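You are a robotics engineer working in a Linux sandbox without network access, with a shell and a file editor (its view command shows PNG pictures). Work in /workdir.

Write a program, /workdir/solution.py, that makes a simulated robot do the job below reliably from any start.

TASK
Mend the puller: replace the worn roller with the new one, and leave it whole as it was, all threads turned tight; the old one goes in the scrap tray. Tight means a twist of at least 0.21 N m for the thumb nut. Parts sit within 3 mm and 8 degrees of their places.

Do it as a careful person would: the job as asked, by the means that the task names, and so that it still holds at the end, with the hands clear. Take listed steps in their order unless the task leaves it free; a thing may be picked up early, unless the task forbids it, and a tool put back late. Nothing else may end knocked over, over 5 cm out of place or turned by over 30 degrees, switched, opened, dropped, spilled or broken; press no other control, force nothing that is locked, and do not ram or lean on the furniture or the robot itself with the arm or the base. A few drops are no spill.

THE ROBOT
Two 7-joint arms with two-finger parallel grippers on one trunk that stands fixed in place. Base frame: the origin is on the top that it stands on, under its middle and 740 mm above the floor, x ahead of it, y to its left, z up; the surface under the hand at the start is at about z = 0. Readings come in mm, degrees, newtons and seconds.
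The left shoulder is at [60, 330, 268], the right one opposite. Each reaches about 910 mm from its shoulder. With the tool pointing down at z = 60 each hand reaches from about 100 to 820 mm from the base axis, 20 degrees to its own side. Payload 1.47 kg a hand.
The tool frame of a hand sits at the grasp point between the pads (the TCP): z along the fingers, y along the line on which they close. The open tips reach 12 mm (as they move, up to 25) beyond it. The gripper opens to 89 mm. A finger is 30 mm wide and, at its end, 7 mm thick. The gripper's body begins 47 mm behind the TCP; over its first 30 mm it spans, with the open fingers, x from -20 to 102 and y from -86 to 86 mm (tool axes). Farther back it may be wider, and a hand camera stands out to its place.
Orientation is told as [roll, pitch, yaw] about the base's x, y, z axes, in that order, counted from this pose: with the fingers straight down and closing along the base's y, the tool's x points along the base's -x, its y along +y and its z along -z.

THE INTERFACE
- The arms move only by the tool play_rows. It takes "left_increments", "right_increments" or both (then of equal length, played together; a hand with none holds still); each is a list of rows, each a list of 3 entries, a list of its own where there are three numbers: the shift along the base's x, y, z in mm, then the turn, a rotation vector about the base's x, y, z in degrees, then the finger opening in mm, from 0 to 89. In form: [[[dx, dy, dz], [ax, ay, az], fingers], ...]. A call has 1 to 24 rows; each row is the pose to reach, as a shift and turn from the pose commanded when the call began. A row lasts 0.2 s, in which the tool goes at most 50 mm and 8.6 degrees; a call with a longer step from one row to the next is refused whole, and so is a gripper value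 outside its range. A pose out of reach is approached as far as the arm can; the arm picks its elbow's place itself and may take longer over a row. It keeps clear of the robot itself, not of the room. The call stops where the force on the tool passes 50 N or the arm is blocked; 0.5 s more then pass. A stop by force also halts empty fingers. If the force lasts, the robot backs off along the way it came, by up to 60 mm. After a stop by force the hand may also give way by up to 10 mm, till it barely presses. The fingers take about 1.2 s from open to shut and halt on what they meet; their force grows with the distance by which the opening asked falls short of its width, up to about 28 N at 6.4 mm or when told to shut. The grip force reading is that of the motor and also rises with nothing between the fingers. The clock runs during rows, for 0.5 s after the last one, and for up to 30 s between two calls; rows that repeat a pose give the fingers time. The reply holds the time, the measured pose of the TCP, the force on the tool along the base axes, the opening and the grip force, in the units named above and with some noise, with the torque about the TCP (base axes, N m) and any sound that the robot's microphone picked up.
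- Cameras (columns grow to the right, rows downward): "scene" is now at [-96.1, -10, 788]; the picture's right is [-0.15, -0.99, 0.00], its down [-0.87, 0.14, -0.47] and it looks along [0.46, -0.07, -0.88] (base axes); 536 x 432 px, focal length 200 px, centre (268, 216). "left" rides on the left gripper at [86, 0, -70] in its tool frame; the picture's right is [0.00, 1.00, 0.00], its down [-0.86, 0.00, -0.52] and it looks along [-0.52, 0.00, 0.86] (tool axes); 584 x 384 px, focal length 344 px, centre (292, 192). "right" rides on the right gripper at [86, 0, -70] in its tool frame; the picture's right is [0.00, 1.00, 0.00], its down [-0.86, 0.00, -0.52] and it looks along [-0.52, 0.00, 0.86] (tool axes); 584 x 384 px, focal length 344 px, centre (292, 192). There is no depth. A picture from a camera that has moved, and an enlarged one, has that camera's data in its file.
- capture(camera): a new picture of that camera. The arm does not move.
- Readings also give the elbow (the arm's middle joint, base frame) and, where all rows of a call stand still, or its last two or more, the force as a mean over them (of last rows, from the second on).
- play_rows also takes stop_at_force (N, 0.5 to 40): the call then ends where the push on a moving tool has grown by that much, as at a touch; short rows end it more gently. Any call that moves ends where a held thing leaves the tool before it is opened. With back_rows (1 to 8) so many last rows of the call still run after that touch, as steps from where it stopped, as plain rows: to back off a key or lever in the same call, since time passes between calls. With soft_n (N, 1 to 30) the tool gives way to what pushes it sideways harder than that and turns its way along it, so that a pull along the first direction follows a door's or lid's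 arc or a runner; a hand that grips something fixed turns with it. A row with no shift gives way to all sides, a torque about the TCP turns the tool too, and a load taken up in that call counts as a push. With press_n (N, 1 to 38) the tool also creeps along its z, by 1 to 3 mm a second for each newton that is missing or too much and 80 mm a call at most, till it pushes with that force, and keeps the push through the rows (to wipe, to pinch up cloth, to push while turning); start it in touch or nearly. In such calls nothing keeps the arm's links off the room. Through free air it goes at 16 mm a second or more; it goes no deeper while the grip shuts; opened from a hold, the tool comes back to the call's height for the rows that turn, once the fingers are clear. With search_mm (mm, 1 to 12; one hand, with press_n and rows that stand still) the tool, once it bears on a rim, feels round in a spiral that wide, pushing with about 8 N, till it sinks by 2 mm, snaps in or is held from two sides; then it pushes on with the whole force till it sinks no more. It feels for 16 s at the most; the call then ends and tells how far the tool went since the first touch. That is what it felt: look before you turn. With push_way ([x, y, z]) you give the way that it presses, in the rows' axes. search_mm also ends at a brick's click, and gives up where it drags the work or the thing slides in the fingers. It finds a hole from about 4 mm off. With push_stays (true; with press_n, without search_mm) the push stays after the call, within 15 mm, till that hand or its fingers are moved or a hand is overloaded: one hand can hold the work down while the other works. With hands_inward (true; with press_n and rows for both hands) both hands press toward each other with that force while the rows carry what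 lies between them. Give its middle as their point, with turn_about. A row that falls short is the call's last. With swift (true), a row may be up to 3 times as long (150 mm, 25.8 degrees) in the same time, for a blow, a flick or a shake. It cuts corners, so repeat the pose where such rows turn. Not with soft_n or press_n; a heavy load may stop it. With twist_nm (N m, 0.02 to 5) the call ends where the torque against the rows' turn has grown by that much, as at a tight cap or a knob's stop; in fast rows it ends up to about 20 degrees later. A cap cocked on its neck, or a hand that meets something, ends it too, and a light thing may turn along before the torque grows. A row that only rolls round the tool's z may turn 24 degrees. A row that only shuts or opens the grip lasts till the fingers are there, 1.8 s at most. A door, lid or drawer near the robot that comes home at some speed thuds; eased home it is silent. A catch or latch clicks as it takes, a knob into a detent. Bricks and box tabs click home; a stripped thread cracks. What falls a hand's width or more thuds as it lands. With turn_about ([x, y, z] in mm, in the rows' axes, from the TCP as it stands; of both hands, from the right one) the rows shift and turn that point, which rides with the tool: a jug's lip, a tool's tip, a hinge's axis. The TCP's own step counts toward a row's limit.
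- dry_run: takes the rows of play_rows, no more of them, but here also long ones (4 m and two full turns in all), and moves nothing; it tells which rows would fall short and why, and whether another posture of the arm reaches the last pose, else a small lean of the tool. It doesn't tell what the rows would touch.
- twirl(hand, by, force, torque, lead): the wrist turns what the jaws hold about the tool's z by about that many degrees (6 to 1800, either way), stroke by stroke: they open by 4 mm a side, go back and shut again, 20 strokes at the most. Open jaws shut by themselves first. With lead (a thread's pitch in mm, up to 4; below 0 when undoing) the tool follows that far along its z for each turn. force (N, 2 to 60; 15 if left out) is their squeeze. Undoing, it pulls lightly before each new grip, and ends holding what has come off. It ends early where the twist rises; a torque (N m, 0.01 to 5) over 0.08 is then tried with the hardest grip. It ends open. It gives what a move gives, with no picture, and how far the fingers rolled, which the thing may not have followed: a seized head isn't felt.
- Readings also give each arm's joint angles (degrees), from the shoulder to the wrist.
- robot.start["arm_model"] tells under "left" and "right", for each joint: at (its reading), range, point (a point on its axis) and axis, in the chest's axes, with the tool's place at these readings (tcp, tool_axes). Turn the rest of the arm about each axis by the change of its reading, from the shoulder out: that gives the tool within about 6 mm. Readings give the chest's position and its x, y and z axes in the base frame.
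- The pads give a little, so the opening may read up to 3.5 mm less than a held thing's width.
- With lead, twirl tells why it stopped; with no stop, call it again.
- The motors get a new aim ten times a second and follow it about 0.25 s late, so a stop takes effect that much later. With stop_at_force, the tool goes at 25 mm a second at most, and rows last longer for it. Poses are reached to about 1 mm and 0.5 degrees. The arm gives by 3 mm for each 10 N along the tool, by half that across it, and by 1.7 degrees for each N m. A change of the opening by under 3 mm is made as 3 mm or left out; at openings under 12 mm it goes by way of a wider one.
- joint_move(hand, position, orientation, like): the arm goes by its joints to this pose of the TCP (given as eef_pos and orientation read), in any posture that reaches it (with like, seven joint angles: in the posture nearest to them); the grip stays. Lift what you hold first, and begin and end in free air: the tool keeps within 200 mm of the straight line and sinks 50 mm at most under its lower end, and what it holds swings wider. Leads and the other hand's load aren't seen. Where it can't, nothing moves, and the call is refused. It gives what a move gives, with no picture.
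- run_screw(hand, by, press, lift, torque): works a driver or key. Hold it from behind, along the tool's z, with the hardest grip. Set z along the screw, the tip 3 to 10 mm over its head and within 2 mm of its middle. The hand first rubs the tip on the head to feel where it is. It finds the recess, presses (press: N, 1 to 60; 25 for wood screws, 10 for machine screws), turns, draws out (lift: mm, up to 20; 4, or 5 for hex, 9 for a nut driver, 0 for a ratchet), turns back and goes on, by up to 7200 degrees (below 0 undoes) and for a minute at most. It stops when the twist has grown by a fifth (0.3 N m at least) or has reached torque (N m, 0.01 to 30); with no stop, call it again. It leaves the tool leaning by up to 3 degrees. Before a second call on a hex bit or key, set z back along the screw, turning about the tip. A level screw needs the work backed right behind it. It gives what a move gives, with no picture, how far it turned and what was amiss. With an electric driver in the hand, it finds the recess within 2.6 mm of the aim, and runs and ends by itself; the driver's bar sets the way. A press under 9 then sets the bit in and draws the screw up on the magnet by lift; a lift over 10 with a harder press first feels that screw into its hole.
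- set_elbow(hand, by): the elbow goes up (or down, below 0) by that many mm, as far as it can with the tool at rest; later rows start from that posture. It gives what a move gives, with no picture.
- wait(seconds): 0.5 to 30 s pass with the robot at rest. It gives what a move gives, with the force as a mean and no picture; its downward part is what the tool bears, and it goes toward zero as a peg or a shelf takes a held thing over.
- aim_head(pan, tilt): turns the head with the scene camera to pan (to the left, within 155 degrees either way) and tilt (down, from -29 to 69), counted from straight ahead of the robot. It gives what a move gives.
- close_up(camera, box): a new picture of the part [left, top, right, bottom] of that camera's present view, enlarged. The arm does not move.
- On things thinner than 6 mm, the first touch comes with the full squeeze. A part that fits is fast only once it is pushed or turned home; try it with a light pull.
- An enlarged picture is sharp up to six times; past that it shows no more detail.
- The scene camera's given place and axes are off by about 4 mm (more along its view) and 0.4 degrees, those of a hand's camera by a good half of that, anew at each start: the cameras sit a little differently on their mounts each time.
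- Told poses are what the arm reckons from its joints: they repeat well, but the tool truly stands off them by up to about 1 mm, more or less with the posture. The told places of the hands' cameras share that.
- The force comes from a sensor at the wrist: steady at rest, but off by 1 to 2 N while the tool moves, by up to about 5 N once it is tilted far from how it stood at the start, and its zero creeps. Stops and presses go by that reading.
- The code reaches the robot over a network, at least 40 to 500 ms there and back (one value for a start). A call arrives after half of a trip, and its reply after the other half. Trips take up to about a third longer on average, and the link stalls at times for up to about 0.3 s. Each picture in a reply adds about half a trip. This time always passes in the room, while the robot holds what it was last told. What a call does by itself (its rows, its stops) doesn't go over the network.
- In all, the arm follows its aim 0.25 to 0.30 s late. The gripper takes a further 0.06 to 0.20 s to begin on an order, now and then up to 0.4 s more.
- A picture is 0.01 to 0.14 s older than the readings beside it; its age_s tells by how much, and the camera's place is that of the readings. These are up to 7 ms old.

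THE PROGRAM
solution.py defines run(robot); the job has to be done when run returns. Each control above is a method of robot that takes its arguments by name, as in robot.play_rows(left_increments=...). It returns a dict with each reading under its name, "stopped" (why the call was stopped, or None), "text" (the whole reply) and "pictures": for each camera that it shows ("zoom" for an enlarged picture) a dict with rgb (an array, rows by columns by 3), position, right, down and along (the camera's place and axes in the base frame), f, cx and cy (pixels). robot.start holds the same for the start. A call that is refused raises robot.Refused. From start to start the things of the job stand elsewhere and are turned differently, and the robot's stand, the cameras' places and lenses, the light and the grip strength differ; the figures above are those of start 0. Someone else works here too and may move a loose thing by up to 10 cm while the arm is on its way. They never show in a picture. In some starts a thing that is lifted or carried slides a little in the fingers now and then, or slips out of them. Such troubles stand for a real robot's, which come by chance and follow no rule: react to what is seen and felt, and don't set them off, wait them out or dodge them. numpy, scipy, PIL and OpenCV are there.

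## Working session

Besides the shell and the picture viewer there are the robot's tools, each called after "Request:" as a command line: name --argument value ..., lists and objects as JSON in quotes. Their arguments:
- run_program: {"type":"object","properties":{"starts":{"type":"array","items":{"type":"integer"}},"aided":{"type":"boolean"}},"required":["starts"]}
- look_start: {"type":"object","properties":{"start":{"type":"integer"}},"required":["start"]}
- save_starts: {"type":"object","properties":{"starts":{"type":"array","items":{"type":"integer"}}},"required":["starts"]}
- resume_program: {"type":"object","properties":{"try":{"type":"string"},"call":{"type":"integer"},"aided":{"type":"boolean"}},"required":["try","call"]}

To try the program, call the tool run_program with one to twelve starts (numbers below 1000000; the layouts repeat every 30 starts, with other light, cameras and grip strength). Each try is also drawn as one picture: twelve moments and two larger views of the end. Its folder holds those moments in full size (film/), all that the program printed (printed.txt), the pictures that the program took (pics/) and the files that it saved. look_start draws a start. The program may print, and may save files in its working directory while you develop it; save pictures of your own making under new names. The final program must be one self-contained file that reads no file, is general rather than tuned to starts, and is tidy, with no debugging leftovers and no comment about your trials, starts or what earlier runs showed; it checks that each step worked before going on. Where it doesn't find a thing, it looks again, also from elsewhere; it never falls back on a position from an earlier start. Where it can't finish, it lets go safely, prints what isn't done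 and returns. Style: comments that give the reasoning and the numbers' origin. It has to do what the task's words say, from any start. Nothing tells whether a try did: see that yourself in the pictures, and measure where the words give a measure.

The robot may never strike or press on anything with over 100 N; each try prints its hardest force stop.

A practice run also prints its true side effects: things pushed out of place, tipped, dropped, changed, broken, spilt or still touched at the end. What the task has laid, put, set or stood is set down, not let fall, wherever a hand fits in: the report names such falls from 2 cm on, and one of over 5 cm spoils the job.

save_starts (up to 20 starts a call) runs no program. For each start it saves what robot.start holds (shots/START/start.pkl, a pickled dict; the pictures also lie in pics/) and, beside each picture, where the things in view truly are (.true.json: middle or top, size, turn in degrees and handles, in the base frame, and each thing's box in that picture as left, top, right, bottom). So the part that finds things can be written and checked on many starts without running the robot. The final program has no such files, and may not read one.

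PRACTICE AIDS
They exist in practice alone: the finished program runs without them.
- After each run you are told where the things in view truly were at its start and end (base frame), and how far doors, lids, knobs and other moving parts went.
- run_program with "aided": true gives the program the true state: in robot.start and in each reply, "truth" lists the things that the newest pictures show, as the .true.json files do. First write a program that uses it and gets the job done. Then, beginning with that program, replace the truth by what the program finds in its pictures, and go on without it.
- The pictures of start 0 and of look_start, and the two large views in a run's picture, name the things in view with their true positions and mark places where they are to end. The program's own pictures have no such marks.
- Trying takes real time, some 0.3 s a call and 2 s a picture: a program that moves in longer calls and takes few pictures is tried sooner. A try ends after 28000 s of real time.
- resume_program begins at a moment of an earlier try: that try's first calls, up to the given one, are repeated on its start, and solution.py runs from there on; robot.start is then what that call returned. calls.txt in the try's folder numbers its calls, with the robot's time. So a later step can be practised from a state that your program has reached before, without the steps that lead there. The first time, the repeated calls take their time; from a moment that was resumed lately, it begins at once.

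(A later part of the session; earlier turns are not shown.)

```bash
cd /workdir && cat src/e_arm.py
```

```text
# ------------------------------------------------------------------------------ moving

CLEAR = 122.0       # a carried part's underside passes 12 mm over the puller
HOVER = 180.0       # the TCP's height for a look round; the whole puller is then in the picture
PARKED = 330.0      # over the leaflet's top
TIPS = 25.0         # the fingers reach this far beyond the TCP
TOUCH = 4.0         # N; twice the force reading's error in motion
FIRM = 11.0         # N; more than a roller's friction on its hexagon, half of what the grip holds
GIVE = 0.15         # mm a newton, by which the arm yields across the tool


class Failure(Exception):
    """A step cannot be done."""


class OutOfReach(Failure):
    """The arm has fallen short of a pose."""


class Dropped(Exception):
    """The part that is the argument is not in the fingers, where it should be."""


@dataclass
class Grip:
    part: "Part"
    form: Shape             # in which it is to be set down
    held: Pose              # the pose of that form in the hand's frame
    width: float            # between the fingers

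    @property
    def opening(self):
        """With 6 mm to spare a side; a heap is less well known."""
        return min(self.width + (20 if isinstance(self.form, Heap) else 12), 89)


class Arm:
    """One arm. Rows count from the commanded pose, so that is kept here as the aim."""

    def __init__(self, robot, side):
        self.robot, self.side = robot, side
        self.sign = 1 if side == "left" else -1
        self.reply = robot.start
        self.shoulder = np.add(self.reply["chest position"],
                               self.reply["arm_model"][side]["point"][0])
        self.aim = self.pose
        self.opening = 89.0
        self.load = None            # the grip on what it holds
        self.parked = None          # the shoulder's swivel while it is parked
        self.mount = np.zeros(6)    # the camera's error

    def read(self, name):
        return np.array(self.reply[f"{self.side}_{name}"], float)

    @property
    def pose(self):
        return Pose(self.read("eef_pos"),
                    Rotation.from_euler("xyz", self.read("orientation"), degrees=True))

    @property
    def stride(self):
        """A row's length. A load goes at 100 mm a second, so as not to fly far if it slips."""
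        return 20 if self.load else 35

    def polar(self, at):
        x, y = at[:2] - self.shoulder[:2]
        return np.hypot(x, y), np.degrees(np.arctan2(y, x))

    def wrist(self, pose):
        """The hand's yaw from the line out of the shoulder. The last joint is in the middle of
        its range at 180 and cannot pass through 0."""
        return (pose.yaw - self.polar(pose.at)[1]) % 360

    def hand_at(self, at, wrist):
        return Pose.level(*at, self.polar(at)[1] + wrist)

    def along(self, pose):
        """The hand's pose there with the fingers closing across its x, the easier way round."""
        hands = [Pose.level(*pose.at, pose.yaw + turn) for turn in (0, 180)]
        return min(hands, key=lambda hand: abs(self.wrist(hand) - 180))

    def route(self, start, goal):
        """Poses a row apart on a nearly straight line that keeps off the arm's own foot, turning
        the way that the wrist can."""
        def coordinates(pose, wrist):
            lean = (spin(-pose.yaw) * pose.turn).as_rotvec(degrees=True)
            return np.r_[pose.at, self.polar(pose.at)[1], wrist, lean]

        def trace(count):
            poses = []
            for *at, bearing, wrist, a, b, c in np.linspace(first, last, count + 1):
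                radius = max(gap(at, self.shoulder), nearest)
                x, y, _ = self.shoulder + spin(bearing).apply([radius, 0, 0])
                lean = ORIGIN.nudged([0, 0, 0, a, b, c])
                poses.append(Pose.level(x, y, at[2], bearing + wrist) * lean)
            return poses

        joint = 180 + self.sign * self.read("joint angles")[6]
        first = coordinates(start, joint + wrap(self.wrist(start) - joint))
        last = coordinates(goal, self.wrist(goal))
        nearest = min(gap(start.at, self.shoulder), gap(goal.at, self.shoulder), 300)
        trial = trace(20)
        legs = [a.inverse() * b for a, b in zip(trial, trial[1:])]
        rows = max(max(np.linalg.norm(leg.at) / self.stride, np.degrees(leg.turn.magnitude()) / 7.5)
                   for leg in legs)
        return trace(int(20 * rows) + 1)[1:]

    def steps(self, poses):
        """The poses as shifts and rotation vectors from the aim, running on past half a turn."""
        steps, last = [], np.zeros(3)
        for pose in poses:
            turn = (pose.turn * self.aim.turn.inv()).as_rotvec(degrees=True)
            if np.linalg.norm(turn - last) > 180:
                turn *= 1 - 360 / np.linalg.norm(turn)
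            steps.append(np.r_[pose.at - self.aim.at, turn])
            last = turn
        return steps

    def rows(self, steps):
        return {f"{self.side}_increments":
                [[step[:3].tolist(), step[3:].tolist(), float(self.opening)] for step in steps]}

    def play(self, steps, **options):
        """Plays the steps (shift and rotation vector each) and tells why they stopped, if so."""
        self.reply = self.robot.play_rows(**self.rows(steps), **options)
        self.aim, self.parked = self.aim.nudged(steps[-1]), None
        if self.reply["stopped"] or np.linalg.norm(self.aim.at - self.pose.at) > 5:
            self.aim = self.pose
        if self.load and not self.holds(self.load):
            part, self.load = self.load.part, None
            raise Dropped(part)
        return self.reply["stopped"]

    def holds(self, grip):
        return -6 < self.read("grip_width") - grip.width < 3    # the pads give up to 3.5 mm

    def reaches(self, goals):
        """Whether the arm can go through these poses in turn."""
        routes = [self.route(a, b) for a, b in zip([self.aim] + goals, goals)]
        skip = sum(map(len, routes)) // (24 - len(routes)) + 1
        poses = [pose for route in routes for pose in route[::-skip][::-1]]
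        try:
            return "fall short" not in self.robot.dry_run(**self.rows(self.steps(poses)))["text"]
        except self.robot.Refused:
            return False

    def go(self, *goals):
        """A move through free air."""
        for goal in goals:
            poses = self.route(self.aim, goal)
            for first in range(0, len(poses), 24):
                stopped = self.play(self.steps(poses[first:first + 24]))
                if stopped:
                    raise Failure(f"the {self.side} arm was {stopped}")
                miss = self.steps(poses[first:first + 24][-1:])[0] - self.steps([self.pose])[0]
                if np.linalg.norm(miss) > 5:
                    self.aim = self.pose
                    raise OutOfReach(f"the {self.side} arm does not reach {goal.at.round()}")
            # Each move lands 0.3 mm off at random, so readings only nudge the aim.
            self.aim = self.aim.nudged(0.3 * self.steps([self.pose])[0])

    def follow(self, way, *then):
        """Goes this way if it is in reach, with the poses to come then; tells whether it has."""
        if not self.reaches(way + list(then)):
            return False
        try:
            self.go(*way)
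        except OutOfReach:      # at the edge of the reach a dry run can be wrong
            return False
        if self.aim.tilt > 20 and self.read("elbow")[2] < 400:  # the forearm would sweep the bench
            self.reply = self.robot.set_elbow(hand=self.side, by=200)
        return True

    def rise(self, z=HOVER):
        """Goes straight up to that height, or as far as the arm reaches."""
        by = z - self.aim.at[2]
        if by > 2:
            marks = np.linspace(0, by, int(by / self.stride) + 2)[1:]
            stopped = self.play([np.r_[mark * UP, 0, 0, 0] for mark in marks])
            if stopped:
                raise Failure(f"the {self.side} arm was {stopped}")

    def park(self, swivel=0.0):
        """Out to the side and out of the head camera's way, in the arm's usual posture.

        The upper arm stands upright there, so the first joint can turn on by the swivel while
        the third turns back. That swings the shoulder's housing away from the other arm's work.
        """
        out = spin(70 * self.sign).apply([440, 0, PARKED])
        place = self.hand_at(self.shoulder * [1, 1, 0] + out, 180)
        if self.parked is None:
            self.rise(PARKED)
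            self.follow([place])    # where the joints have wound up, they find their own way
        if self.parked != swivel:
            with contextlib.suppress(self.robot.Refused):       # any posture will do at a pinch
                self.reply = self.robot.joint_move(
                    hand=self.side, position=place.at.tolist(), orientation=[0, 0, place.yaw],
                    like=[-70 - swivel, 0, swivel, 100, 0, 80, 0])
            self.aim, self.parked = self.pose, swivel

    def feel(self, way, slow=0.0, force=TOUCH):
        """Moves by this shift, the last slow mm at 5 mm a second; tells what stopped it, if so."""
        length = np.linalg.norm(way)
        fast = max(length - slow, 0)
        marks = np.r_[np.linspace(0, fast, int(np.ceil(fast / 45)) + 1)[1:],
                      np.linspace(fast, length, min(int(np.ceil(length - fast)), 18) + 1)[1:]]
        steps = [np.r_[way * mark / length, 0, 0, 0] for mark in marks]
        return self.play(steps, stop_at_force=force) if steps else None

    def give_way(self):
        """Follows a push from the side, such as a pin's on a part that slides along it."""
        self.play([np.r_[GIVE * self.read("contact_force")[:2], 0, 0, 0, 0]])

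    def sink(self, goal, slow=0.0, beyond=0.0, way=-UP, force=TOUCH):
        """Goes along the way as far as the goal, and feels on for beyond mm; tells how far
        short of the goal the hand was held up.

        A stop may be only a chamfer pushing the part aside, so the hand gives way and goes on
        for as long as it gains.
        """
        left = (goal.at - self.pose.at) @ way
        while True:
            length = (goal.at - self.aim.at) @ way + beyond
            stopped = self.feel(length * way, slow + beyond, force)
            before, left = left, (goal.at - self.pose.at) @ way
            if not stopped or "blocked" in stopped or left < 1 or before - left < 0.7:
                return left
            self.give_way()

    def creep(self, goal, axis):
        """Sinks down the axis at 11 mm a second; tells how far short the hand was held up.
        Unlike the pads, the links are hard, and strike with 4 to 5 N for each mm a second."""
        for back in np.arange(0, max((self.aim.at - goal.at) @ axis - 1, 1), 40)[::-1]:
            short = self.sink(Pose(goal.at + back * axis, goal.turn), 40, way=-axis)
            if short > 2:
                break
        return short + back

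    def roll(self, angle, rise=0.0, **options):
        """Turns the hand about the vertical, at the 24 degrees a row that pure rolls may take."""
        count = int(abs(angle) / 23.9) + 1
        return self.play([np.array([0, 0, rise, 0, 0, angle]) * (k + 1) / count
                          for k in range(count)], **options)

    def fingers(self, opening):
        self.load = None
        if opening != self.opening:
            self.opening = opening
            self.play([np.zeros(6)])

    def grip(self, grip):
        """Shuts the fingers; opens them again if they meet something else or nothing."""
        self.fingers(0.0)
        if isinstance(grip.form, Heap) and self.read("grip_width") > 7:     # the bridge is 10 thick
            grip.width = float(self.read("grip_width"))
        if self.holds(grip):
            self.load = grip
        else:
            self.fingers(grip.opening)
        return self.load is not None

    def let_go(self):
        self.fingers(self.load.opening)
        self.rise()

    def view(self):
        return View(self.robot.capture(camera=self.side)["pictures"][self.side], self.mount)


def enlarge(robot, camera, view, pose, radius):
    """A close-up of the part of the camera's whole view that shows this much round the pose."""
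    pixels = view.project(pose.place(rectangle(2 * radius, 2 * radius)))
    middle = (pixels.min(0) + pixels.max(0)) / 2
    half = view.size / 2 * np.clip((np.ptp(pixels, axis=0) / view.size).max(), 1 / 6, 1)
    middle = np.clip(middle, half, view.size - half)
    box = [int(round(value)) for value in (*(middle - half), *(middle + half))]
    return View(robot.close_up(camera=camera, box=box)["pictures"]["zoom"], view.mount)


def above(hand):
    """The hand drawn back along its fingers to the height for a look round."""
    return hand.back((HOVER - hand.at[2]) / hand.axis[2])


@functools.cache
def hand_points(opening):
    """Points that fill the fingers, which thicken towards their links, the camera, the gripper's
    body and the wrist, whose joint stands 76 mm to whichever side the forearm comes from."""
    boxes = [((-15, 15), opening / 2 + 8 + 0.4 * (z + TIPS), (z, z)) for z in range(-25, 56, 10)]
    boxes += [((-20, 20), opening / 2 + 41, (55, 80)), ((-102, -20), 30, (50, 110)),
              ((-45, 45), 52, (80, 200)), ((-105, 130), 105, (210, 280))]
    return np.array([point for x, half, z in boxes for point in itertools.product(*[
        np.linspace(a, b, 1 + int(np.ceil((b - a) / max(12, z[0] / 6))))
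        for a, b in (x, (-half, half), z)])])


def clearance(points, pillars):
    """The least distance between the points and the upright pillars (x, y, radius, top), up to
    40 mm, which is ample; below zero where they meet."""
    middles, reach = pillars[:, :2], pillars[:, 2:3] + 40
    near = pillars[np.all((middles + reach > points[:, :2].min(0))
                          & (middles - reach < points[:, :2].max(0)), axis=1)]
    x, y, z = points[points[:, 2] < near[:, 3].max(initial=0) + 40].T[..., None]
    beside = np.sqrt((x - near[:, 0]) ** 2 + (y - near[:, 1]) ** 2) - near[:, 2]
    return np.maximum(beside, z - near[:, 3]).min(initial=40)
```

```bash
cd /workdir && sed -n 1,380p src/f_job.py
```

```text
# ------------------------------------------------------------------------------ the job

TRIES = 6
STROKE, STROKE_FROM = 230.0, 65.0       # the wrist's sweep for a nut keeps 40 degrees off its stops
STROKE_RISE = PITCH * STROKE / 360
THREAD = 7.0                            # a nut rests this far over its seat where its thread starts
PIN_TOPS = {NUT: 108.0, BRIDGE: 108.0, ROLLER: 92.0}    # of the studs and the shaft
# The nuts need 0.21 N m. One that was turned to a reading of 0.3 holds 0.25, and the fingers
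# slip from about 0.4 on; the second figure is for a weak grip.
TORQUES = (0.36, 0.36, 0.29, 0.29)
# Lean and slide of the hand, for a part that lies awkwardly; the camera bars leans beyond -45.
STANCES = [(lean, 0) for lean in (0, 15, -15, 30, -30, 45, -45, 60)] + [(0, 1), (0, -1)]
# What to try where a part is held up: its holes have 1 mm of play, the roller's hexagon 7 degrees.
SHIFTS = [np.r_[point, 0, 0, 0] for radius in (1, 2) for point in arc(radius, count=6)[:, :3]]
TWISTS = [np.r_[0, 0, 0, 0, 0, sign * angle] for angle in range(5, 31, 5) for sign in (1, -1)]


@dataclass(eq=False)
class Part:
    name: str
    shape: Shape
    depth: float = 0        # of a grip's middle under the top face
    seat: Pose = None       # its place in the puller's frame
    scrap: bool = False     # then it need not be stood up if it has fallen over
    lift: float = 0         # how far over its seat it was last seen on its pins
    pose: Pose = None       # where it was last seen loose; None in the puller or in a hand
    form: Shape = None      # how it rests there

    def grasp(self, pose, form, turn=0.0, lean=0.0, slide=0):
        """The hand's pose and the grip, with the hand turned and leant by so much on the part,
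        and slid to one side or the other as far as its pads still hold.

        The tips go 12 mm past the grip's middle, or till 2 mm over what the part rests on; a
        leaning pad, 30 mm wide, takes the part nearer to its low corner.
        """
        turned = pose.spun(turn)
        length, width, _ = np.ptp(spin(-turn).apply(form.body), axis=0)
        depth = self.depth if form is self.shape else form.height / 2
        middle = Pose(pose.back(-depth).at, turned.turn * pitch(lean))
        sine, _, cosine = pitch(lean).apply(UP)
        aside = 10 * sine + slide * max(12, length / 2 - 16)
        room = form.height - depth - 2 - abs(sine) * (15 - abs(aside))
        hand = middle * Pose.level(-aside, 0, TIPS - min(12, room / cosine))
        pose = form.turned_like(pose, turned)
        if isinstance(form, Heap):      # it is let go askew, which topples a bridge on its edge
            pose = Pose(pose.at, turned.turn * Rotation.from_euler("x", 25, degrees=True)
                        * spin(pose.yaw - turned.yaw))
        elif form is not self.shape and not self.scrap and lean <= 0 \
                and abs(wrap(pose.yaw - turned.yaw)) < 1:
            # From over its top end, the hand can give it a quarter turn towards upright.
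            forms = FORMS[self.shape]
            form = forms[forms.index(form) - 1]
            pose = Pose(middle.at, turned.turn * pitch(-90)).back(form.height / 2)
        return hand, Grip(self, form, hand.inverse() * pose, width)


class Job:
    def __init__(self, robot):
        self.robot = robot
        self.arms = [Arm(robot, "left"), Arm(robot, "right")]
        self.main = None            # the arm on the tray's side works at the puller
        self.puller = self.leaflet = None
        self.head_mount = np.zeros(6)
        self.kept_free = []         # pillars that keep a place for the bridge
        self.nuts = [Part("thumb nut", NUT, 8, Pose.level(x, 0, NUT_TOP - BRIDGE_TOP))
                     for x in (STUD_X, -STUD_X)]
        self.bridge = Part("bridge", BRIDGE, 5, ORIGIN)
        seat = Pose.level(SHAFT_X, 0, ROLLER_TOP - BRIDGE_TOP)
        self.worn = Part("worn roller", ROLLER, 20, seat, scrap=True)
        self.new = Part("new roller", ROLLER, 20, seat)
        self.tray = Part("scrap tray", TRAY)
        self.parts = self.nuts + [self.bridge, self.worn, self.new, self.tray]

    # ---- finding things

    def overview(self):
        """The head camera's whole view and a close-up of the bench, with the arms out of it."""
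        for arm in self.arms:
            arm.park(arm.parked or 0)
        self.robot.aim_head(pan=0, tilt=62)     # looks at the middle of the bench
        whole = View(self.robot.capture(camera="scene")["pictures"]["scene"], self.head_mount)
        return whole, enlarge(self.robot, "scene", whole, Pose.level(400, 0, 0), 430)

    def on_leaflet(self, at):
        """Whether a thing seen there would be only one of the leaflet's drawings."""
        if self.leaflet is None:
            return False
        along, behind, _ = self.leaflet.inverse().place(at)
        return behind > 10 and abs(along) < 210 + 0.25 * behind

    def others(self, part=None):
        """Form and pose of each other part whose place is known, loose or in the puller."""
        return [(other.form, other.pose) if other.pose else (other.shape, self.puller * other.seat)
                for other in self.parts
                if other is not part and (other.pose or other.seat and self.puller)]

    def could_be(self, part):
        """A test that tells this part from those that look like it."""
        twins = [pose.back(-form.height / 2).at for form, pose in self.others(part)
                 if form.colour == part.shape.colour and form is not TRAY]

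        def accept(view, form, pose):
            middle = pose.back(-form.height / 2).at
            if self.on_leaflet(pose.at) or any(view.apart(middle, twin) < 18 for twin in twins):
                return False
            roller = pose * form.upright
            if part.shape is ROLLER and gap(roller.inverse().place(view.eye), ORIGIN.at) > 60:
                return (redness(view, roller, 30) < 0.5) == (part is self.worn)  # the black band
            return True
        return accept

    def sightings(self, shape, top, known=()):
        """A camera, its view and a place there that has the part's colour: first from the head,
        then from the hands, which go over the bench for what the head cannot see."""
        def sifted(places):
            return [near for k, near in enumerate(places) if not self.on_leaflet(near.at)
                    and all(gap(near.at, earlier.at) > 20 for earlier in places[:k])][:6]

        whole, bench = self.overview()
        for near in sifted(patches(bench, shape, top, known) + patches(whole, shape, top, known)):
            yield "scene", whole, near
        for y, x in itertools.product((-80, 80, -240, 240, -400, 400), (200, 340, 480)):
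            arm = self.arms[0 if y > 100 else 1]
            if self.visit(arm, arm.hand_at(np.array([x, y, PARKED]), 180)):
                view = arm.view()
                for near in sifted(patches(view, shape, top, known)):
                    yield arm.side, view, near

    def find(self, name, shape, top, accept=lambda *_: True):
        """The pose of something that stands upright, from one close-up of it."""
        for camera, view, near in self.sightings(shape, top):
            close = enlarge(self.robot, camera, view, near, shape.radius + 60)
            found = recognise(close, [shape], near, 45, accept)
            if found:
                return found[1]
        raise Failure(f"the {name} is not to be found")

    def locate(self, part):
        part.form = part.shape
        part.pose = self.find(part.name, part.shape, part.shape.height, self.could_be(part))

    def search(self, part):
        """Finds a part that may have fallen or rolled, and how it rests: where it last was, at any
        patch of its colour that no known thing makes, in the tray, whose yellow hides a nut, or
        in the puller, between the rollers."""
        # The worn roller's orange can pass for red or brass. The places are good to 10 mm.
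        known = [pose.place(form.body + 10 * np.sign(form.body - form.body.mean(0)))
                 for form, pose in self.others(part)
                 if part.shape is not BRIDGE and form.colour in (part.shape.colour, "red")]
        patched = (near for _, _, near in self.sightings(part.shape, part.shape.height, known))
        for near in itertools.chain([part.pose], patched, [self.tray.pose, self.puller]):
            found = near and self.examine(part, near.at_height(part.shape.height),
                                          () if near is self.puller else known)
            if found:
                part.form, part.pose = found
                return
        raise Failure(f"the {part.name} is not to be found")

    def examine(self, part, near, known):
        """The form and pose on which two views of the place agree; else a heap there, or None."""
        views, accept = self.views_round(near), self.could_be(part)
        finds = [recognise(view, FORMS[part.shape], near, 90, accept) for view in views]
        for (form, a), (other, b) in itertools.combinations(filter(None, finds), 2):
            if form is other and form.agrees(a, b):
                return form, Pose((a.at + b.at) / 2, a.turn)
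        return carve(views, part.shape, near, known)

    def views_round(self, near):
        """Close-ups of a place from up to three sides; the camera stands 170 mm out from it."""
        views = []
        arms = sorted(self.arms,
                      key=lambda arm: gap(arm.shoulder, near.at) - 300 * (arm is self.main))
        for arm, wrist in itertools.product(arms, (60, 180, 300, 240, 120)):
            hand = arm.hand_at(near.at_height(HOVER + 60).at, wrist) * Pose.level(-85, 0, 0)
            if len(views) < 3 and all(abs(wrap(hand.yaw - view.hand.yaw)) > 45 for view in views) \
                    and self.visit(arm, hand):
                views.append(enlarge(self.robot, arm.side, arm.view(), near, 110))
        return views

    def look(self, arm, part):
        """Finds a loose part anew from above, as someone may have shifted it by 100 mm; tells
        whether it is seen, and rests as it was thought to."""
        view, near = arm.view(), part.pose.at_height(part.shape.height)
        found = recognise(view, FORMS[part.shape], near, 130, self.could_be(part))
        if found is None or found[0] is not part.form:
            return False
        pose = found[1]
        if part.form.lies and not part.form.agrees(pose, part.pose):
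            return False                # one view can take one end of a nut for the other
        if part.form is ROLLER:         # the bore's corners need more pixels
            close = enlarge(self.robot, arm.side, view, pose, 30)
            pose = fit([close], ROLLER.top, pose, STANDING)[0]
        part.pose = part.form.turned_like(pose, part.pose)
        return True

    def look_close(self, arm, part):
        """Measures a loose part from just over it; tells whether it is still there. If it is
        partly hidden, its colour has to do for that."""
        view, form = arm.view(), part.form
        if not isinstance(form, Heap):
            found = recognise(view, [form], part.pose, 10,
                              lambda view, form, pose: form.agrees(pose, part.pose))
            if found:
                part.pose = form.turned_like(found[1], part.pose)
                return True
        return view.share(form, part.pose) > 0.15

    def height_on_pins(self, view, part):
        """How far the part stands over its seat in the puller; None if it is not there."""
        seat = self.puller * part.seat
        pose = fit_height(view, part.shape, seat, range(0, 25, 4), ON_PINS)
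        if pose is None:
            return None
        part.pose, part.lift = None, max(pose.at[2] - seat.at[2], 0)
        return part.lift

    def inspect(self, part):
        """Looks down at the part's seat, and tells its height there as above. Glare can spoil
        one view, so a part counts as gone only if another side does not show it either."""
        arm = self.main
        hand = arm.along((self.puller * part.seat).at_height(HOVER))
        for turn in (0, 70 if arm.wrist(hand) < 180 else -70):
            self.travel(arm, hand.spun(turn))
            if self.height_on_pins(arm.view(), part) is not None:
                return part.lift
        return None

    def survey(self):
        """Finds everything roughly from the head, then the puller exactly from the hand."""
        whole, bench = self.overview()
        self.leaflet = find_leaflet(bench)
        self.puller = rough = self.find("puller", PULLER, BRIDGE_TOP)
        self.locate(self.tray)
        self.locate(self.new)
        self.main = min(self.arms, key=lambda arm: gap(arm.shoulder, self.tray.pose.at))
        self.calibrate(self.main)
        # The head camera is up to 12 mm off at the bench; the puller tells by how much.
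        error = self.puller.at - rough.at
        self.head_mount[:3] += whole.axes @ error
        for pose in (self.leaflet, self.tray.pose, self.new.pose):
            if pose:
                pose.at = pose.at + error
        # The bridge needs the most room, so its place is chosen before the nuts take theirs.
        _, grip = self.bridge.grasp(ORIGIN, BRIDGE)
        for hand in self.free_places(self.main, grip)[:1]:
            self.kept_free = BRIDGE.pillars(hand * grip.held)

    def calibrate(self, arm):
        """Fits the puller and the camera's mount together, from three sides.

        The mount's error turns with the hand and the puller does not, which tells them apart.
        The puller's x is made to point at the worn roller, the red one of the two.
        """
        middle = arm.along(self.puller.at_height(HOVER + 10))
        views, poses = [], []
        for turn in (-90, 0, 90):
            if self.visit(arm, middle.spun(turn)):
                views.append(arm.view())
                pose = propose(views[-1], PULLER, self.puller, 30, 1)[0]
                poses.append(fit(views[-1:], PULLER, pose, STANDING)[0])
        if len(views) > 1:
            guess = Pose((poses[0].at + poses[-1].at) / 2, poses[0].turn)
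            puller, mount, quality = fit(views, PULLER, guess, STANDING, MOUNT_ERROR,
                                         (6, 5, 4, 3, 2, 1.2, 0.8, 0.8))
        if len(views) < 2 or quality < 0.8:
            raise Failure("the puller cannot be measured")
        arm.mount = mount
        self.puller = max((puller, puller.spun(180)), key=lambda end: sum(
            redness(view, end * self.worn.seat, depth) for view in views for depth in (5, 50)))

    # ---- room for the hand

    def use(self, arm):
        self.arms[arm is self.arms[0]].park(100)
        if arm.parked:
            arm.park(0)
        return arm

    def pillars(self, but=None):
        """What stands on the bench, as upright cylinders (x, y, radius, top)."""
        rows = [(0, 0, 70, 130)] + [(*arm.shoulder[:2], 70, 130) for arm in self.arms]
        # Along the puller: base plate and tabs, posts, knurled roller, gear and shaft.
        fixed = [(x, 43 if abs(x) < 90 else 16, PLATE_TOP) for x in range(-112, 113, 16)]
        fixed += [(x, 10, PIN_TOPS[NUT]) for x in (-STUD_X, STUD_X)]
        fixed += [(-SHAFT_X, 24, ROLLER_TOP), (SHAFT_X, 25, 22)]
        fixed += [(x, 8, PIN_TOPS[ROLLER]) for x in (-SHAFT_X, SHAFT_X)]
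        if self.puller:
            rows += [(*self.puller.place([x, 0, 0])[:2], radius, top) for x, radius, top in fixed]
        if self.leaflet:    # 420 wide, 265 high, leaning back by 1 in 2; a brush can topple it
            rows += [(*self.leaflet.place([x, z / 2, 0])[:2], 25 if z else 12, z + 30)
                     for x in range(-210, 211, 30) for z in range(0, 265, 43)]
        for form, pose in self.others(but):
            rows += form.pillars(pose)
        return np.array(rows, float)

    def way(self, arm, goal):
        """Up, across and down to the goal; no higher than the hand and its load need to pass."""
        points, load = hand_points(self.use(arm).opening), arm.load
        if load:
            points = np.vstack([points, load.held.place(load.form.body)])
        pillars = self.pillars(load and load.part)
        for z in np.arange(goal.at[2], max(PARKED, goal.at[2]) + 40, 20):
            start, end = arm.aim.at_height(max(arm.aim.at[2], z)), goal.at_height(z)
            if all(clearance(pose.place(points), pillars) > 0 for pose in arm.route(start, end)):
                break
        return [start] * bool(z > arm.aim.at[2] + 2) + [end] * bool(z > goal.at[2]) + [goal]

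    def travel(self, arm, goal):
        arm.go(*self.way(arm, goal))

    def visit(self, arm, goal):
        """Takes the empty hand there if it has room and reach, and tells whether it has."""
        return clearance(goal.place(hand_points(arm.opening)), self.pillars()) > 0 \
            and arm.follow(self.way(arm, goal))

    def free_places(self, arm, grip, flattest=60):
        """Poses of the hand that set its load on open bench near the puller, the best first.

        The hand tilts by no more than flattest, and the part settles the rest by itself; from
        65 degrees on the wrist would meet the bench.
        """
        pillars, points = self.pillars(grip.part), hand_points(grip.opening)
        if self.bridge.pose is None and grip.part is not self.bridge and self.kept_free:
            pillars = np.vstack([pillars, self.kept_free])
        rest = Pose(grip.form.height * UP, pitch(min(0, flattest - grip.held.tilt)))
        hand = rest * grip.held.inverse()
        gripper = hand.place(points[points[:, 2] < 200])
        lowest = np.vstack([gripper, rest.place(grip.form.body)])[:, 2].min()
        hand, footprint = hand.raised(-lowest), grip.form.body * [1, 1, 0]
        places = []
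        for x, y in itertools.product(range(100, 500, 20), range(-480, 481, 20)):
            at = np.array([x, y, 0.0])
            # Within easy reach, out of the tray, and not so far back that the leaflet is between.
            if all(gap(at, other.shoulder) > 250 for other in self.arms) \
                    and all(gap(at, user.shoulder) < 640 for user in (arm, self.main)) \
                    and gap(at, self.puller.at) < 330 and gap(at, self.tray.pose.at) > 80 \
                    and not (self.leaflet and self.leaflet.inverse().place(at)[1] > -60):
                for wrist in range(90, 271, 18):
                    foot = arm.hand_at(at, wrist)
                    strain = max(abs(wrist - 180), abs(wrap(wrist + hand.yaw - 180)))
                    berth = clearance(foot.place(footprint), pillars)
                    # A wrist that is drawn in to the shoulder makes the elbow sink, and a hand
                    # that is tilted into line with the forearm makes the wrist's joints whirl.
                    cramp = max(250 - gap((foot * hand).back(250).at, arm.shoulder), 0)
                    if berth > 8 and strain < 140:
                        score = berth - gap(at, self.puller.at) / 15 - cramp / 10 \
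                            - abs(strain - hand.tilt) / 20
                        places.append((score, foot * hand))
        roomy = []
        for score, hand in sorted(places, key=lambda place: -place[0]):
            room = clearance(hand.place(points), pillars)
            if room > 3:
                roomy.append((score + min(room / 2, 10), hand))
            if len(roomy) == 200:
                break
        return [hand for _, hand in sorted(roomy, key=lambda place: -place[0])]

    def is_final(self, arm, grip):
        """Whether this grip can take the part straight to where it belongs."""
        return arm is self.main and grip.held.tilt < 1 and abs(grip.held.at[0]) < 1 \
            and (grip.form is grip.part.shape or grip.part.scrap)

    # ---- picking up and putting down

    def approach(self, part, failed):
        """Brings a hand over a loose part for the best grip; gives the arm and its stance."""
        pillars, options = self.pillars(part), []
        for arm, turn, (lean, slide) in itertools.product(self.arms, part.form.grip_turns, STANCES):
            choice = arm, turn, lean, slide
            hand, grip = part.grasp(part.pose, part.form, turn, lean, slide)
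            strain = abs(arm.wrist(hand) - 180)
            if strain < 160 and grip.width < 75:
                room = clearance(hand.place(hand_points(grip.opening)), pillars)
                score = min(5 * room, room, 15) - strain / 30 - grip.held.tilt / 5 \
                    - abs(lean) / 30 - 5 * abs(slide) - grip.width / 10 \
                    - 30 * failed.count(choice) + 15 * (arm is self.main) \
                    + 15 * self.is_final(arm, grip) + 30 * (grip.form is not part.form) \
                    + 5 * (part is self.bridge and turn == 0)       # the way round that it was
```

```bash
cd /workdir && sed -n 380,730p src/f_job.py
```

```text
                    + 5 * (part is self.bridge and turn == 0)       # the way round that it was
                if room > -30:      # places are inexact, and a touch only stops the hand
                    options.append((score, choice, hand))
        for _, choice, hand in sorted(options, key=lambda option: -option[0]):
            if choice[0].follow(self.way(choice[0], above(hand)), hand):
                return choice
        raise Failure(f"the {part.name} lies where no hand gets at it")

    def take(self, part, arm, *stance, doubtful):
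        """Goes down on a loose part, with a last look 50 mm short; tells whether it is gripped."""
        hand, grip = part.grasp(part.pose, part.form, *stance)
        arm.fingers(grip.opening)
        if arm.creep(hand.back(50), hand.axis) > 2 or not self.look_close(arm, part):
            return False
        hand, grip = part.grasp(part.pose, part.form, *stance)
        arm.go(hand.back(50))
        short = arm.creep(hand, hand.axis)
        if 3 <= short < 16 and doubtful:    # it may lie on something, like the base plate
            arm.go(arm.aim.back(4))
            short = 0
        return short < 3 and arm.grip(grip)

    def pick(self, part):
        """Grips a loose part and gives the arm that holds it."""
        failed = []
        if not self.look(self.approach(part, failed)[0], part):
            self.search(part)
        for _ in range(2 * TRIES):
            choice = self.approach(part, failed)
            arm = choice[0]
            if self.take(part, *choice, doubtful=len(failed) > 1 or isinstance(part.form, Heap)):
                part.pose = None
                return arm
            failed.append(choice)
            arm.go(above(arm.aim))
            self.search(part)
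        raise Failure(f"the {part.name} cannot be picked up")

    def set_down(self, arm, hand):
        """Lowers the load till it rests, and lets go; not if something holds it up early.

        A load may have slid down in the fingers, and a heap's underside is only guessed.
        """
        grip = arm.load
        doubt = 35 if isinstance(grip.form, Heap) else 0
        if arm.creep(hand.raised(12), UP) > 3 + doubt or arm.sink(hand, 12, 5 + doubt) > 15 + doubt:
            return False
        pose = arm.pose * grip.held
        grip.part.form = grip.form
        grip.part.pose = Pose.level(*pose.at[:2], grip.form.height, pose.yaw)
        arm.let_go()
        return True

    def put_down(self, arm):
        """Sets the load on a free place of the bench, if may be one that it gets to low down."""
        for flattest in (60, 60, 45):
            places, tried = self.free_places(arm, arm.load, flattest), []
            for detour, hand in itertools.product((25, PARKED), places):
                if all(gap(hand.at, other.at) > 30 or abs(wrap(hand.yaw - other.yaw)) > 30
                       for other in tried):
                    way = self.way(arm, hand.raised(CLEAR))
                    if way[0].at[2] < max(hand.at[2] + CLEAR, arm.aim.at[2]) + detour:
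                        tried.append(hand)
                        if arm.follow(way, hand) and self.set_down(arm, hand):
                            return
            arm.park()      # its usual posture may do better
        raise Failure(f"there is no room to put the {arm.load.part.name} down")

    def fetch(self, part):
        """Gets the part into a final grip, by way of a free place on the bench where need be."""
        for _ in range(TRIES):
            arm = self.pick(part) if part.pose else self.lift_off(part)
            if self.is_final(arm, arm.load):
                return arm
            self.put_down(arm)
        raise Failure(f"the {part.name} cannot be got into a good grip")

    # ---- taking apart

    def reach_down(self, part, yaw):
        """Brings the open fingers round a part in the puller, and gives the grip."""
        arm = self.main
        place = Pose.level(*(self.puller * part.seat).at, yaw).raised(part.lift)
        hand, grip = part.grasp(place, part.shape)
        self.travel(arm, hand.at_height(HOVER))
        arm.fingers(grip.opening)
        arm.go(hand.raised(45))
        if arm.sink(hand, 5) > 2.5:
            raise Failure(f"the fingers do not get round the {part.name}")
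        return grip

    def regrip(self, nut, wrist, height):
        """Lets the nut go, swings the hand back and grips again, height over the nut's seat."""
        arm = self.main
        hand, grip = nut.grasp(arm.hand_at((self.puller * nut.seat).at + height * UP, wrist), NUT)
        arm.fingers(grip.width + 10)
        if abs(wrist - arm.wrist(arm.aim)) > 3:
            arm.roll(wrist - arm.wrist(arm.aim), hand.at[2] - arm.aim.at[2])
        if np.linalg.norm(arm.aim.at - hand.at) > 0.3 or arm.aim.tilt > 0.3:
            arm.go(hand)
        if not arm.grip(grip):
            raise Dropped(nut)

    def unscrew(self, nut):
        """Turns the nut off in strokes, the hand rising with the thread, till a pull frees it."""
        arm = self.main
        self.reach_down(nut, arm.hand_at((self.puller * nut.seat).at, STROKE_FROM).yaw)
        height = min(nut.lift, THREAD)
        for stroke in range(25):    # 10 strokes do if the fingers never slip
            self.regrip(nut, STROKE_FROM, height)
            if stroke or height < THREAD - 1:   # one that has fallen back on needs only the pull
                arm.roll(STROKE, STROKE_RISE)
                if abs(arm.read("moment")[2]) < 0.1:    # else it is still fast and they slipped
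                    height = min(height + STROKE_RISE, THREAD + 0.5)
            if height > THREAD - 1:
                before = arm.read("contact_force")[2]
                arm.play([np.r_[2.5 * UP, 0, 0, 0]])    # against the thread that makes 8 N
                if before - arm.read("contact_force")[2] < 3 and not arm.feel(4 * UP):
                    return self.draw_off(arm)
        raise Failure("a thumb nut does not come off")

    def draw_off(self, arm):
        """Draws the load up till it is clear of its pins, giving way to them."""
        clear = CLEAR + arm.load.form.height - arm.load.held.at[2]
        for _ in range(TRIES):
            if not arm.feel((clear - arm.aim.at[2]) * UP):
                return arm
            arm.give_way()
        raise Failure(f"the {arm.load.part.name} sticks")

    def lift_off(self, part):
        if part.shape is NUT:
            return self.unscrew(part)
        if not self.main.grip(self.reach_down(part, self.main.along(self.puller).yaw)):
            raise Dropped(part)
        return self.draw_off(self.main)

    def take_off(self, part):
        """Takes a part out of the puller; one that has slipped and leans on it is moved away."""
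        if part.pose is None:
            self.put_down(self.lift_off(part))
        elif isinstance(part.form, Heap):
            self.put_down(self.pick(part))
        if part is self.bridge:
            self.kept_free = []

    def in_tray(self, part):
        middle = part.pose.back(-part.form.height / 2).at
        return np.all(np.abs(self.tray.pose.inverse().place(middle)[:2]) < TRAY.body[0, :2])

    def see_tray(self, arm):
        """Hovers over the tray's middle, wherever someone may have pushed it."""
        for _ in range(TRIES):
            hand = arm.along(self.tray.pose.at_height(HOVER))
            self.travel(arm, hand)
            if not self.look(arm, self.tray):
                self.locate(self.tray)
            elif gap(self.tray.pose.at, hand.at) < 12:
                return
        raise Failure("the scrap tray cannot be reached")

    def scrap(self, worn):
        """Sets the worn roller in the tray, and sees that the tray is still round it."""
        for _ in range(TRIES):
            try:
                arm = self.fetch(worn)
            except Failure:
                if worn.pose and self.in_tray(worn):    # it has slipped in, out of the fingers' way
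                    return
                raise
            self.see_tray(arm)
            floor = arm.aim.at_height(TRAY_FLOOR + arm.load.form.height - arm.load.held.at[2])
            if not self.set_down(arm, floor):
                self.put_down(arm)
            self.see_tray(arm)
            if self.in_tray(worn):
                return
        raise Failure("the worn roller cannot be set in the tray")

    # ---- putting together

    def in_hand(self, arm):
        """Measures anew how the load sits in the fingers; gives its pose, or None if not seen."""
        view, grip = arm.view(), arm.load
        guess = view.hand * grip.held
        if grip.form is not BRIDGE:
            view = enlarge(self.robot, arm.side, view, guess.raised(-3), grip.form.radius + 10)
        pose = fit_height(view, grip.form, guess, range(-12, 13, 3), IN_FINGERS)
        if pose:
            pose = grip.form.turned_like(pose, guess)
            grip.held = view.hand.inverse() * pose
        return pose

    def offer(self, part):
        """Fetches a part and lines it up over its pins; gives the hand's pose for its seat."""
        over = PIN_TOPS[part.shape] + 14 - ((self.puller * part.seat).at[2] - part.shape.height)
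        for _ in range(TRIES):
            arm = self.fetch(part)
            easy = (arm.hand_at((self.puller * part.seat).at, STROKE_FROM + STROKE)
                    if part.shape is NUT else arm.along(self.puller))
            seat = part.shape.turned_like(self.puller * part.seat, easy)
            hand = seat * arm.load.held.inverse()
            self.travel(arm, hand.at_height(CLEAR + part.shape.height - arm.load.held.at[2]))
            arm.sink(hand.raised(over))
            for _ in range(3):
                pose = self.in_hand(arm)
                if pose is None:
                    break
                miss = seat.at - pose.at
                turn = wrap(seat.yaw - pose.yaw) if part.shape.symmetry else 0
                hand = Pose.level(*(arm.aim.at + miss), arm.aim.yaw + turn)
                if gap(miss, ORIGIN.at) < 1.2:          # a third of that is this landing's scatter
                    return Pose(hand.at - 0.3 * miss * [1, 1, 0], hand.turn)
                arm.go(hand.raised(over))
            self.put_down(arm)          # it has tilted in the fingers: grip it afresh
            self.search(part)
        raise Failure(f"the {part.name} keeps sliding in the fingers")

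    def lower(self, seated, height, nudges, slow, beyond=0.0, force=TOUCH):
        """Lowers the load over its pins, to that height above the hand's pose for its seat.

        Where it is held up, and has not just slid in the fingers, it is lifted and nudged.
        """
        arm, goal = self.main, seated.raised(height)
        arm.go(goal.at_height(arm.aim.at[2]))
        for nudge in nudges:
            if arm.sink(goal, slow, beyond, force=force) < 2:
                return
            seen = self.height_on_pins(arm.view(), arm.load.part)
            if seen is not None and seen < height + 1.5:
                return
            arm.go(arm.aim.raised(3), goal.nudged(nudge).at_height(arm.aim.at[2] + 3))
        self.draw_off(arm)
        raise Failure(f"the {arm.load.part.name} does not go down")

    def check_seated(self, part):
        """One view gives a height to 2 mm; a part that hangs on its pins is 7 mm high or more."""
        height = self.inspect(part)
        if height is None:
            self.search(part)
        if height is None or height > 4:
            raise Failure(f"the {part.name} is not in its seat")

    def fit_roller(self, roller):
        hand = self.offer(roller)
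        self.lower(hand, 55, SHIFTS, 15)                # over the shaft's tip
        self.lower(hand, 10, TWISTS, 18, force=FIRM)    # onto the hexagon, its lowest 20 mm
        self.main.sink(hand, 10, 3, force=FIRM)
        self.main.let_go()
        self.check_seated(roller)

    def fit_bridge(self, bridge):
        self.lower(self.offer(bridge), 0, SHIFTS, 30, 3)
        self.main.let_go()
        self.check_seated(bridge)

    def screw_on(self, nut):
        arm, height = self.main, THREAD
        self.lower(self.offer(nut), THREAD, SHIFTS, 15, 3)
        for _ in range(25):
            stopped = arm.roll(-STROKE, -STROKE_RISE, twist_nm=0.1)
            height = max(height - STROKE_RISE, 0)
            if stopped:
                seen = self.height_on_pins(arm.view(), nut)
                if seen is not None and seen < 2:
                    return self.tighten(arm, nut)
            self.regrip(nut, STROKE_FROM + STROKE, height)
        raise Failure("a thumb nut does not screw down")

    def tighten(self, arm, nut):
        for torque in TORQUES:
            self.regrip(nut, 240, 0)
            arm.reply = self.robot.twirl(hand=arm.side, by=90, force=28, torque=torque, lead=PITCH)
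            arm.aim, arm.opening = arm.pose, float(arm.read("grip_width"))
            if "rose to the torque" in arm.reply["text"]:
                return arm.let_go()
        raise Failure("a thumb nut does not get tight")

    # ---- the whole

    def empty_hands(self):
        """Lets go of what is held: in place if it is on its pins, else on the bench."""
        for arm in self.arms:
            if arm.load:
                part, pose = arm.load.part, arm.pose * arm.load.held
                if gap(pose.at, (self.puller * part.seat).at) < 4 \
                        and pose.at[2] - part.shape.height < PIN_TOPS[part.shape] - 4:
                    arm.let_go()
                    self.inspect(part)
                else:
                    self.put_down(arm)
            arm.fingers(arm.opening or 64)
            arm.rise()

    def attempt(self, step, *parts):
        """Does a step, and begins it again from the state that a mishap has left."""
        failures, lost, failed = 0, None, False
        for _ in range(2 * TRIES):
            try:
                self.empty_hands()
                for arm in self.arms if failed else ():
                    arm.park()          # that gives it its usual posture back
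                if lost and self.inspect(lost) is None:     # else it has dropped onto its pins
                    self.search(lost)
                lost, failed = None, False
                return step(*parts)
            except Dropped as dropped:
                lost, = dropped.args
            except (Failure, self.robot.Refused):
                failures, failed = failures + 1, True
                if failures == 3:
                    raise
        raise Failure("things keep slipping out of the fingers")

    def steps(self):
        first, second = self.nuts
        return [("find the parts", self.survey),
                ("take the first nut off", self.take_off, first),
                ("take the second nut off", self.take_off, second),
                ("take the bridge off", self.take_off, self.bridge),
                ("put the worn roller in the tray", self.scrap, self.worn),
                ("fit the new roller", self.fit_roller, self.new),
                ("fit the bridge", self.fit_bridge, self.bridge),
                ("screw the first nut tight", self.screw_on, first),
                ("screw the second nut tight", self.screw_on, second)]


def run(robot):
    job = Job(robot)
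    steps = job.steps()
    try:
        while steps:
            job.attempt(*steps[0][1:])
            steps.pop(0)
        print("The puller is mended.")
    except (Failure, robot.Refused) as trouble:
        print(f"Stopped, as {trouble}. Not done: " + "; ".join(step[0] for step in steps))
    for wind_up in [job.empty_hands] + [arm.park for arm in job.arms]:
        try:
            wind_up()
        except (Failure, Dropped, robot.Refused) as trouble:
            print(f"The hands are not clear: {trouble}")
```

```bash
cd /workdir && cat dev/lg.sh; ls runs/031_start58 | head; dev/lg.sh 031_start58 92 125 230
```

```text
#!/bin/bash
# lg.sh RUN FROM TO [width]
awk -v a=$2 -v b=$3 '$1>=a && $1<=b' /workdir/runs/$1/log.txt | sed -e 's/, / /g' -e 's/\.0\([] ]\)/\1/g' -e "s/'stop_at_force': 4/SF/" -e 's/the force on the tool changed[^]]*/TOUCH/' -e 's/  */ /g' | cut -c1-${4:-200}
calls.txt
film
film.png
log.txt
pics
printed.txt
solution.py
 92 178.6 play r 1 [0 0 13.9] [0 0 0] 0 {SF.0} -> [280.5 81.5 135.2] [0 -0.1 -3.4] F [-0.2 0.6 -0.4] M 0 w 27.5 j137 [-66 127 -123] ["stopped in row 1 (right hand): TOUCH]
 93 179.6 play r 1 [-0 0.1 0] [0 0 0] 0 -> [280.5 81.5 135.1] [0 -0.1 -3.4] F [-0.1 0.6 -0.2] M 0 w 27.5 j137 [-66 127 -123] 
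 94 181 play r 1 [0 0 13.8] [0 0 0] 0 {SF.0} -> [280.5 81.5 135.2] [0 -0.1 -3.4] F [-0.4 -0.1 -0.3] M 0 w 27.5 j137 [-66 126 -123] ["stopped in row 1 (right hand): TOUCH]
 95 182 play r 1 [-0.1 -0 0] [0 0 0] 0 -> [280.5 81.5 135.2] [0 -0.1 -3.4] F [-0.4 0 0] M 0 w 27.5 j137 [-66 126 -123] 
 95 182 !! draw_off Failure (the thumb nut sticks)
 95 182 !! unscrew Failure (the thumb nut sticks)
 95 182 !! lift_off Failure (the thumb nut sticks)
 95 182 !! take_off Failure (the thumb nut sticks)
 95 182 >> put_down ( right)
 96 182 dry right every row is in reach
 97 184.6 play r 1 [0 0 13.8] [-0 -0 -0] 0 -> [280.1 81.2 148.8] [-0.2 0.2 -3.3] F [0.4 0.4 0] M -0.01 w 0 j137 [-65 125 -122] ['stopped in row 1 (right hand): the held thing left the tool; the commanded pose is now the measured o
 97 184.6 !! go Dropped (thumb nut)
 97 184.6 !! put_down Dropped (thumb nut)
 98 186.7 play r 1 [0 0 0] [0 0 0] 64 -> [280.2 81.2 148.7] [-0.1 0.2 -3.3] F [0.2 0.4 -0.1] M 0 w 63.6 j137 [-65 125 -122] 
 99 187.7 play r 1 [0 0 31.2] [0 0 0] 64 -> [280.1 81 180.1] [0 0.2 -3.3] F [-0.1 0.4 -0.4] M -0.01 w 63.6 j137 [-63 123 -118] 
 100 190.9 join l {'hand': 'left' 'position': [210.58886306329424 743.5647531457996 329.99999999999994] 'orientation': [0 0 -109.99999999999999] 'like': [-70 0 0 100 0 80 0]} -> [210.6 743.3 330] [0.1 0 -110.1] F [-0.1 0.2 -0.1] M
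 101 192.8 play r 5 [0 0 150] [0 0 0] 64 -> [280.2 80.9 330.1] [-0.1 0.2 -3.3] F [0 0.5 -0.3] M 0 w 63.6 j137 [-56 121 -112] 
 102 192.8 dry right every row is in reach
 103 198.9 play r 24 [54.8 -531.6 -0] [-0.2 -0.2 -160] 64 -> [334.8 -450.4 329.8] [-0.1 0.2 -163.4] F [-0.1 0.3 -0.6] M 0 w 63.6 j137 [-140 141 -6] 
 104 202.3 play r 13 [-124.3 -293 0] [-0 0.1 -86.7] 64 -> [210.6 -744.1 330.4] [-0.1 -0.3 109.9] F [-0.3 0.4 -0.5] M 0 w 63.6 j137 [-156 112 31] 
 104 202.3 land [ 0.01 -0.74 0.4 ]
 105 205.6 join r {'hand': 'right' 'position': [210.58886306329424 -743.3647531457996 329.99999999999994] 'orientation': [0 0 109.99999999999999] 'like': [-70 0 0 100 0 80 0]} -> [211 -743.3 329.9] [0.1 0 109.9] F [-0.1 0.5 -0.3] 
 105 205.6 >> inspect ( thumb nut)
 106 209 join l {'hand': 'left' 'position': [210.58886306329424 743.5647531457996 329.99999999999994] 'orientation': [0 0 -109.99999999999999] 'like': [-170 0 100 100 0 80 0]} -> [210.5 743.8 330.1] [-0.2 0.1 -110] F [-0.2 0.1 -0.
 107 214.7 play r 24 [138.2 493.7 -97.2] [0.1 -0 103.8] 64 -> [348.3 -249.8 232.5] [0.2 -0.3 -146.1] F [-0.1 0.4 -0.1] M 0 w 63.6 j137 [-20 30 -37] 
 108 218.3 play r 13 [-68.6 331.3 -52.7] [0 0 56.2] 64 -> [279.9 81.8 180.3] [0 -0.1 -90] F [0.2 0.4 -0.3] M 0 w 63.6 j137 [-10 73 -21] 
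 108 218.3 land [-0.67 0.07 0.3 ]
 109 218.3 capture {'camera': 'right'} 
 109 218.3 fit Shapebrass <280.57 81.78 110.39 y89.9 t0.0> q0.33 
 109 218.3 fit Shapebrass <280.46 81.72 116.45 y90.7 t0.0> q0.61 
 109 218.3 fit Shapebrass <280.73 81.87 118.49 y84.1 t0.0> q0.56 
 109 218.3 fit Shapebrass <280.60 81.96 120.00 y91.9 t0.0> q0.53 
 109 218.3 fit Shapebrass <280.43 81.74 124.19 y89.9 t0.0> q0.41 
 109 218.3 fit Shapebrass <280.52 81.74 130.44 y89.9 t0.0> q0.41 
 109 218.3 fit Shapebrass <280.35 81.73 133.89 y89.9 t0.0> q0.44 
 110 221.7 play r 10 [0.2 -0 -0.1] [0 -0 -70] 64 -> [280.5 81.7 180.1] [0 0 -160] F [0.2 0.7 0] M 0 w 63.6 j137 [0 63 46] 
 110 221.7 land [-0.07 -0.03 0.1 ]
 111 221.7 capture {'camera': 'right'} 
 111 221.7 fit Shapebrass <280.48 81.90 108.48 y89.9 t0.0> q0.33 
 111 221.7 fit Shapebrass <280.76 81.14 114.00 y89.8 t0.0> q0.38 
 111 221.7 fit Shapebrass <280.77 81.55 119.94 y89.6 t0.0> q0.34 
 111 221.7 fit Shapebrass <280.79 81.37 120.30 y89.8 t0.0> q0.39 
 111 221.7 fit Shapebrass <280.59 81.70 125.34 y89.9 t0.0> q0.11 
 111 221.7 fit Shapebrass <280.63 81.73 132.42 y89.9 t0.0> q0.17 
 111 221.7 fit Shapebrass <280.60 81.71 133.69 y89.9 t0.0> q0.12 
 111 221.7 >> search ( thumb nut)
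 112 224.2 play r 5 [0 0 150] [0 0 0] 64 -> [281 81.1 330.7] [-0.1 0 -160] F [0.4 0.4 -0.3] M 0 w 63.6 j137 [-1 60 38] 
 113 224.2 dry right every row is in reach
 114 230.2 play r 24 [54.3 -532.1 -0] [0 0 -58.3] 64 -> [334.5 -450.7 329.6] [-0.4 -0.1 141.7] F [-0.2 0.6 0] M -0.01 w 63.6 j137 [-28 3 12] 
 115 234.5 play r 13 [-124.2 -293 0] [0 0 -31.6] 64 -> [210.5 -743.3 330.2] [0 0 110.3] F [0.1 0.6 -0.2] M 0 w 63.6 j137 [-44 -24 3] 
 115 234.5 land [-0.09 0.06 0.2 ]
 116 236.8 join r {'hand': 'right' 'position': [210.58886306329424 -743.3647531457996 329.99999999999994] 'orientation': [0 0 109.99999999999999] 'like': [-70 0 0 100 0 80 0]} -> [210.2 -743.4 330.2] [0 0 110.3] F [0.1 0.4 0] M 0 
 117 238.1 aim_head {'pan': 0 'tilt': 62} 
 118 238.1 capture {'camera': 'scene'} 
 119 238.1 close_up {'camera': 'scene' 'box': [138 114 400 326]} 
 119 238.1 >> examine ( thumb nut <339.20 90.24 16.00 y0 t0.0> (array array array array))
 119 238.1 >> views_round ( <339.20 90.24 16.00 y0 t0.0>)
 120 238.1 dry right every row is in reach
 121 245.1 play r 24 [143.3 493.9 -65.6] [0 0 4.4] 64 -> [353.6 -249 264.4] [0 0.1 114.4] F [0.2 0.4 0.1] M 0 w 63.6 j137 [-42 42 50] 
 122 247.8 play r 9 [23.5 263.6 -24.6] [0 0 1.7] 64 -> [377 14.2 239.6] [-0.2 0.1 116] F [0.2 0.7 -0.2] M -0.01 w 63.6 j137 [-52 80 79] 
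 122 247.8 land [-0. 0.1 -0.4]
 123 247.8 capture {'camera': 'right'} 
 124 247.8 close_up {'camera': 'right' 'box': [99 21 509 290]} 
 125 247.8 dry right every row is in reach
```

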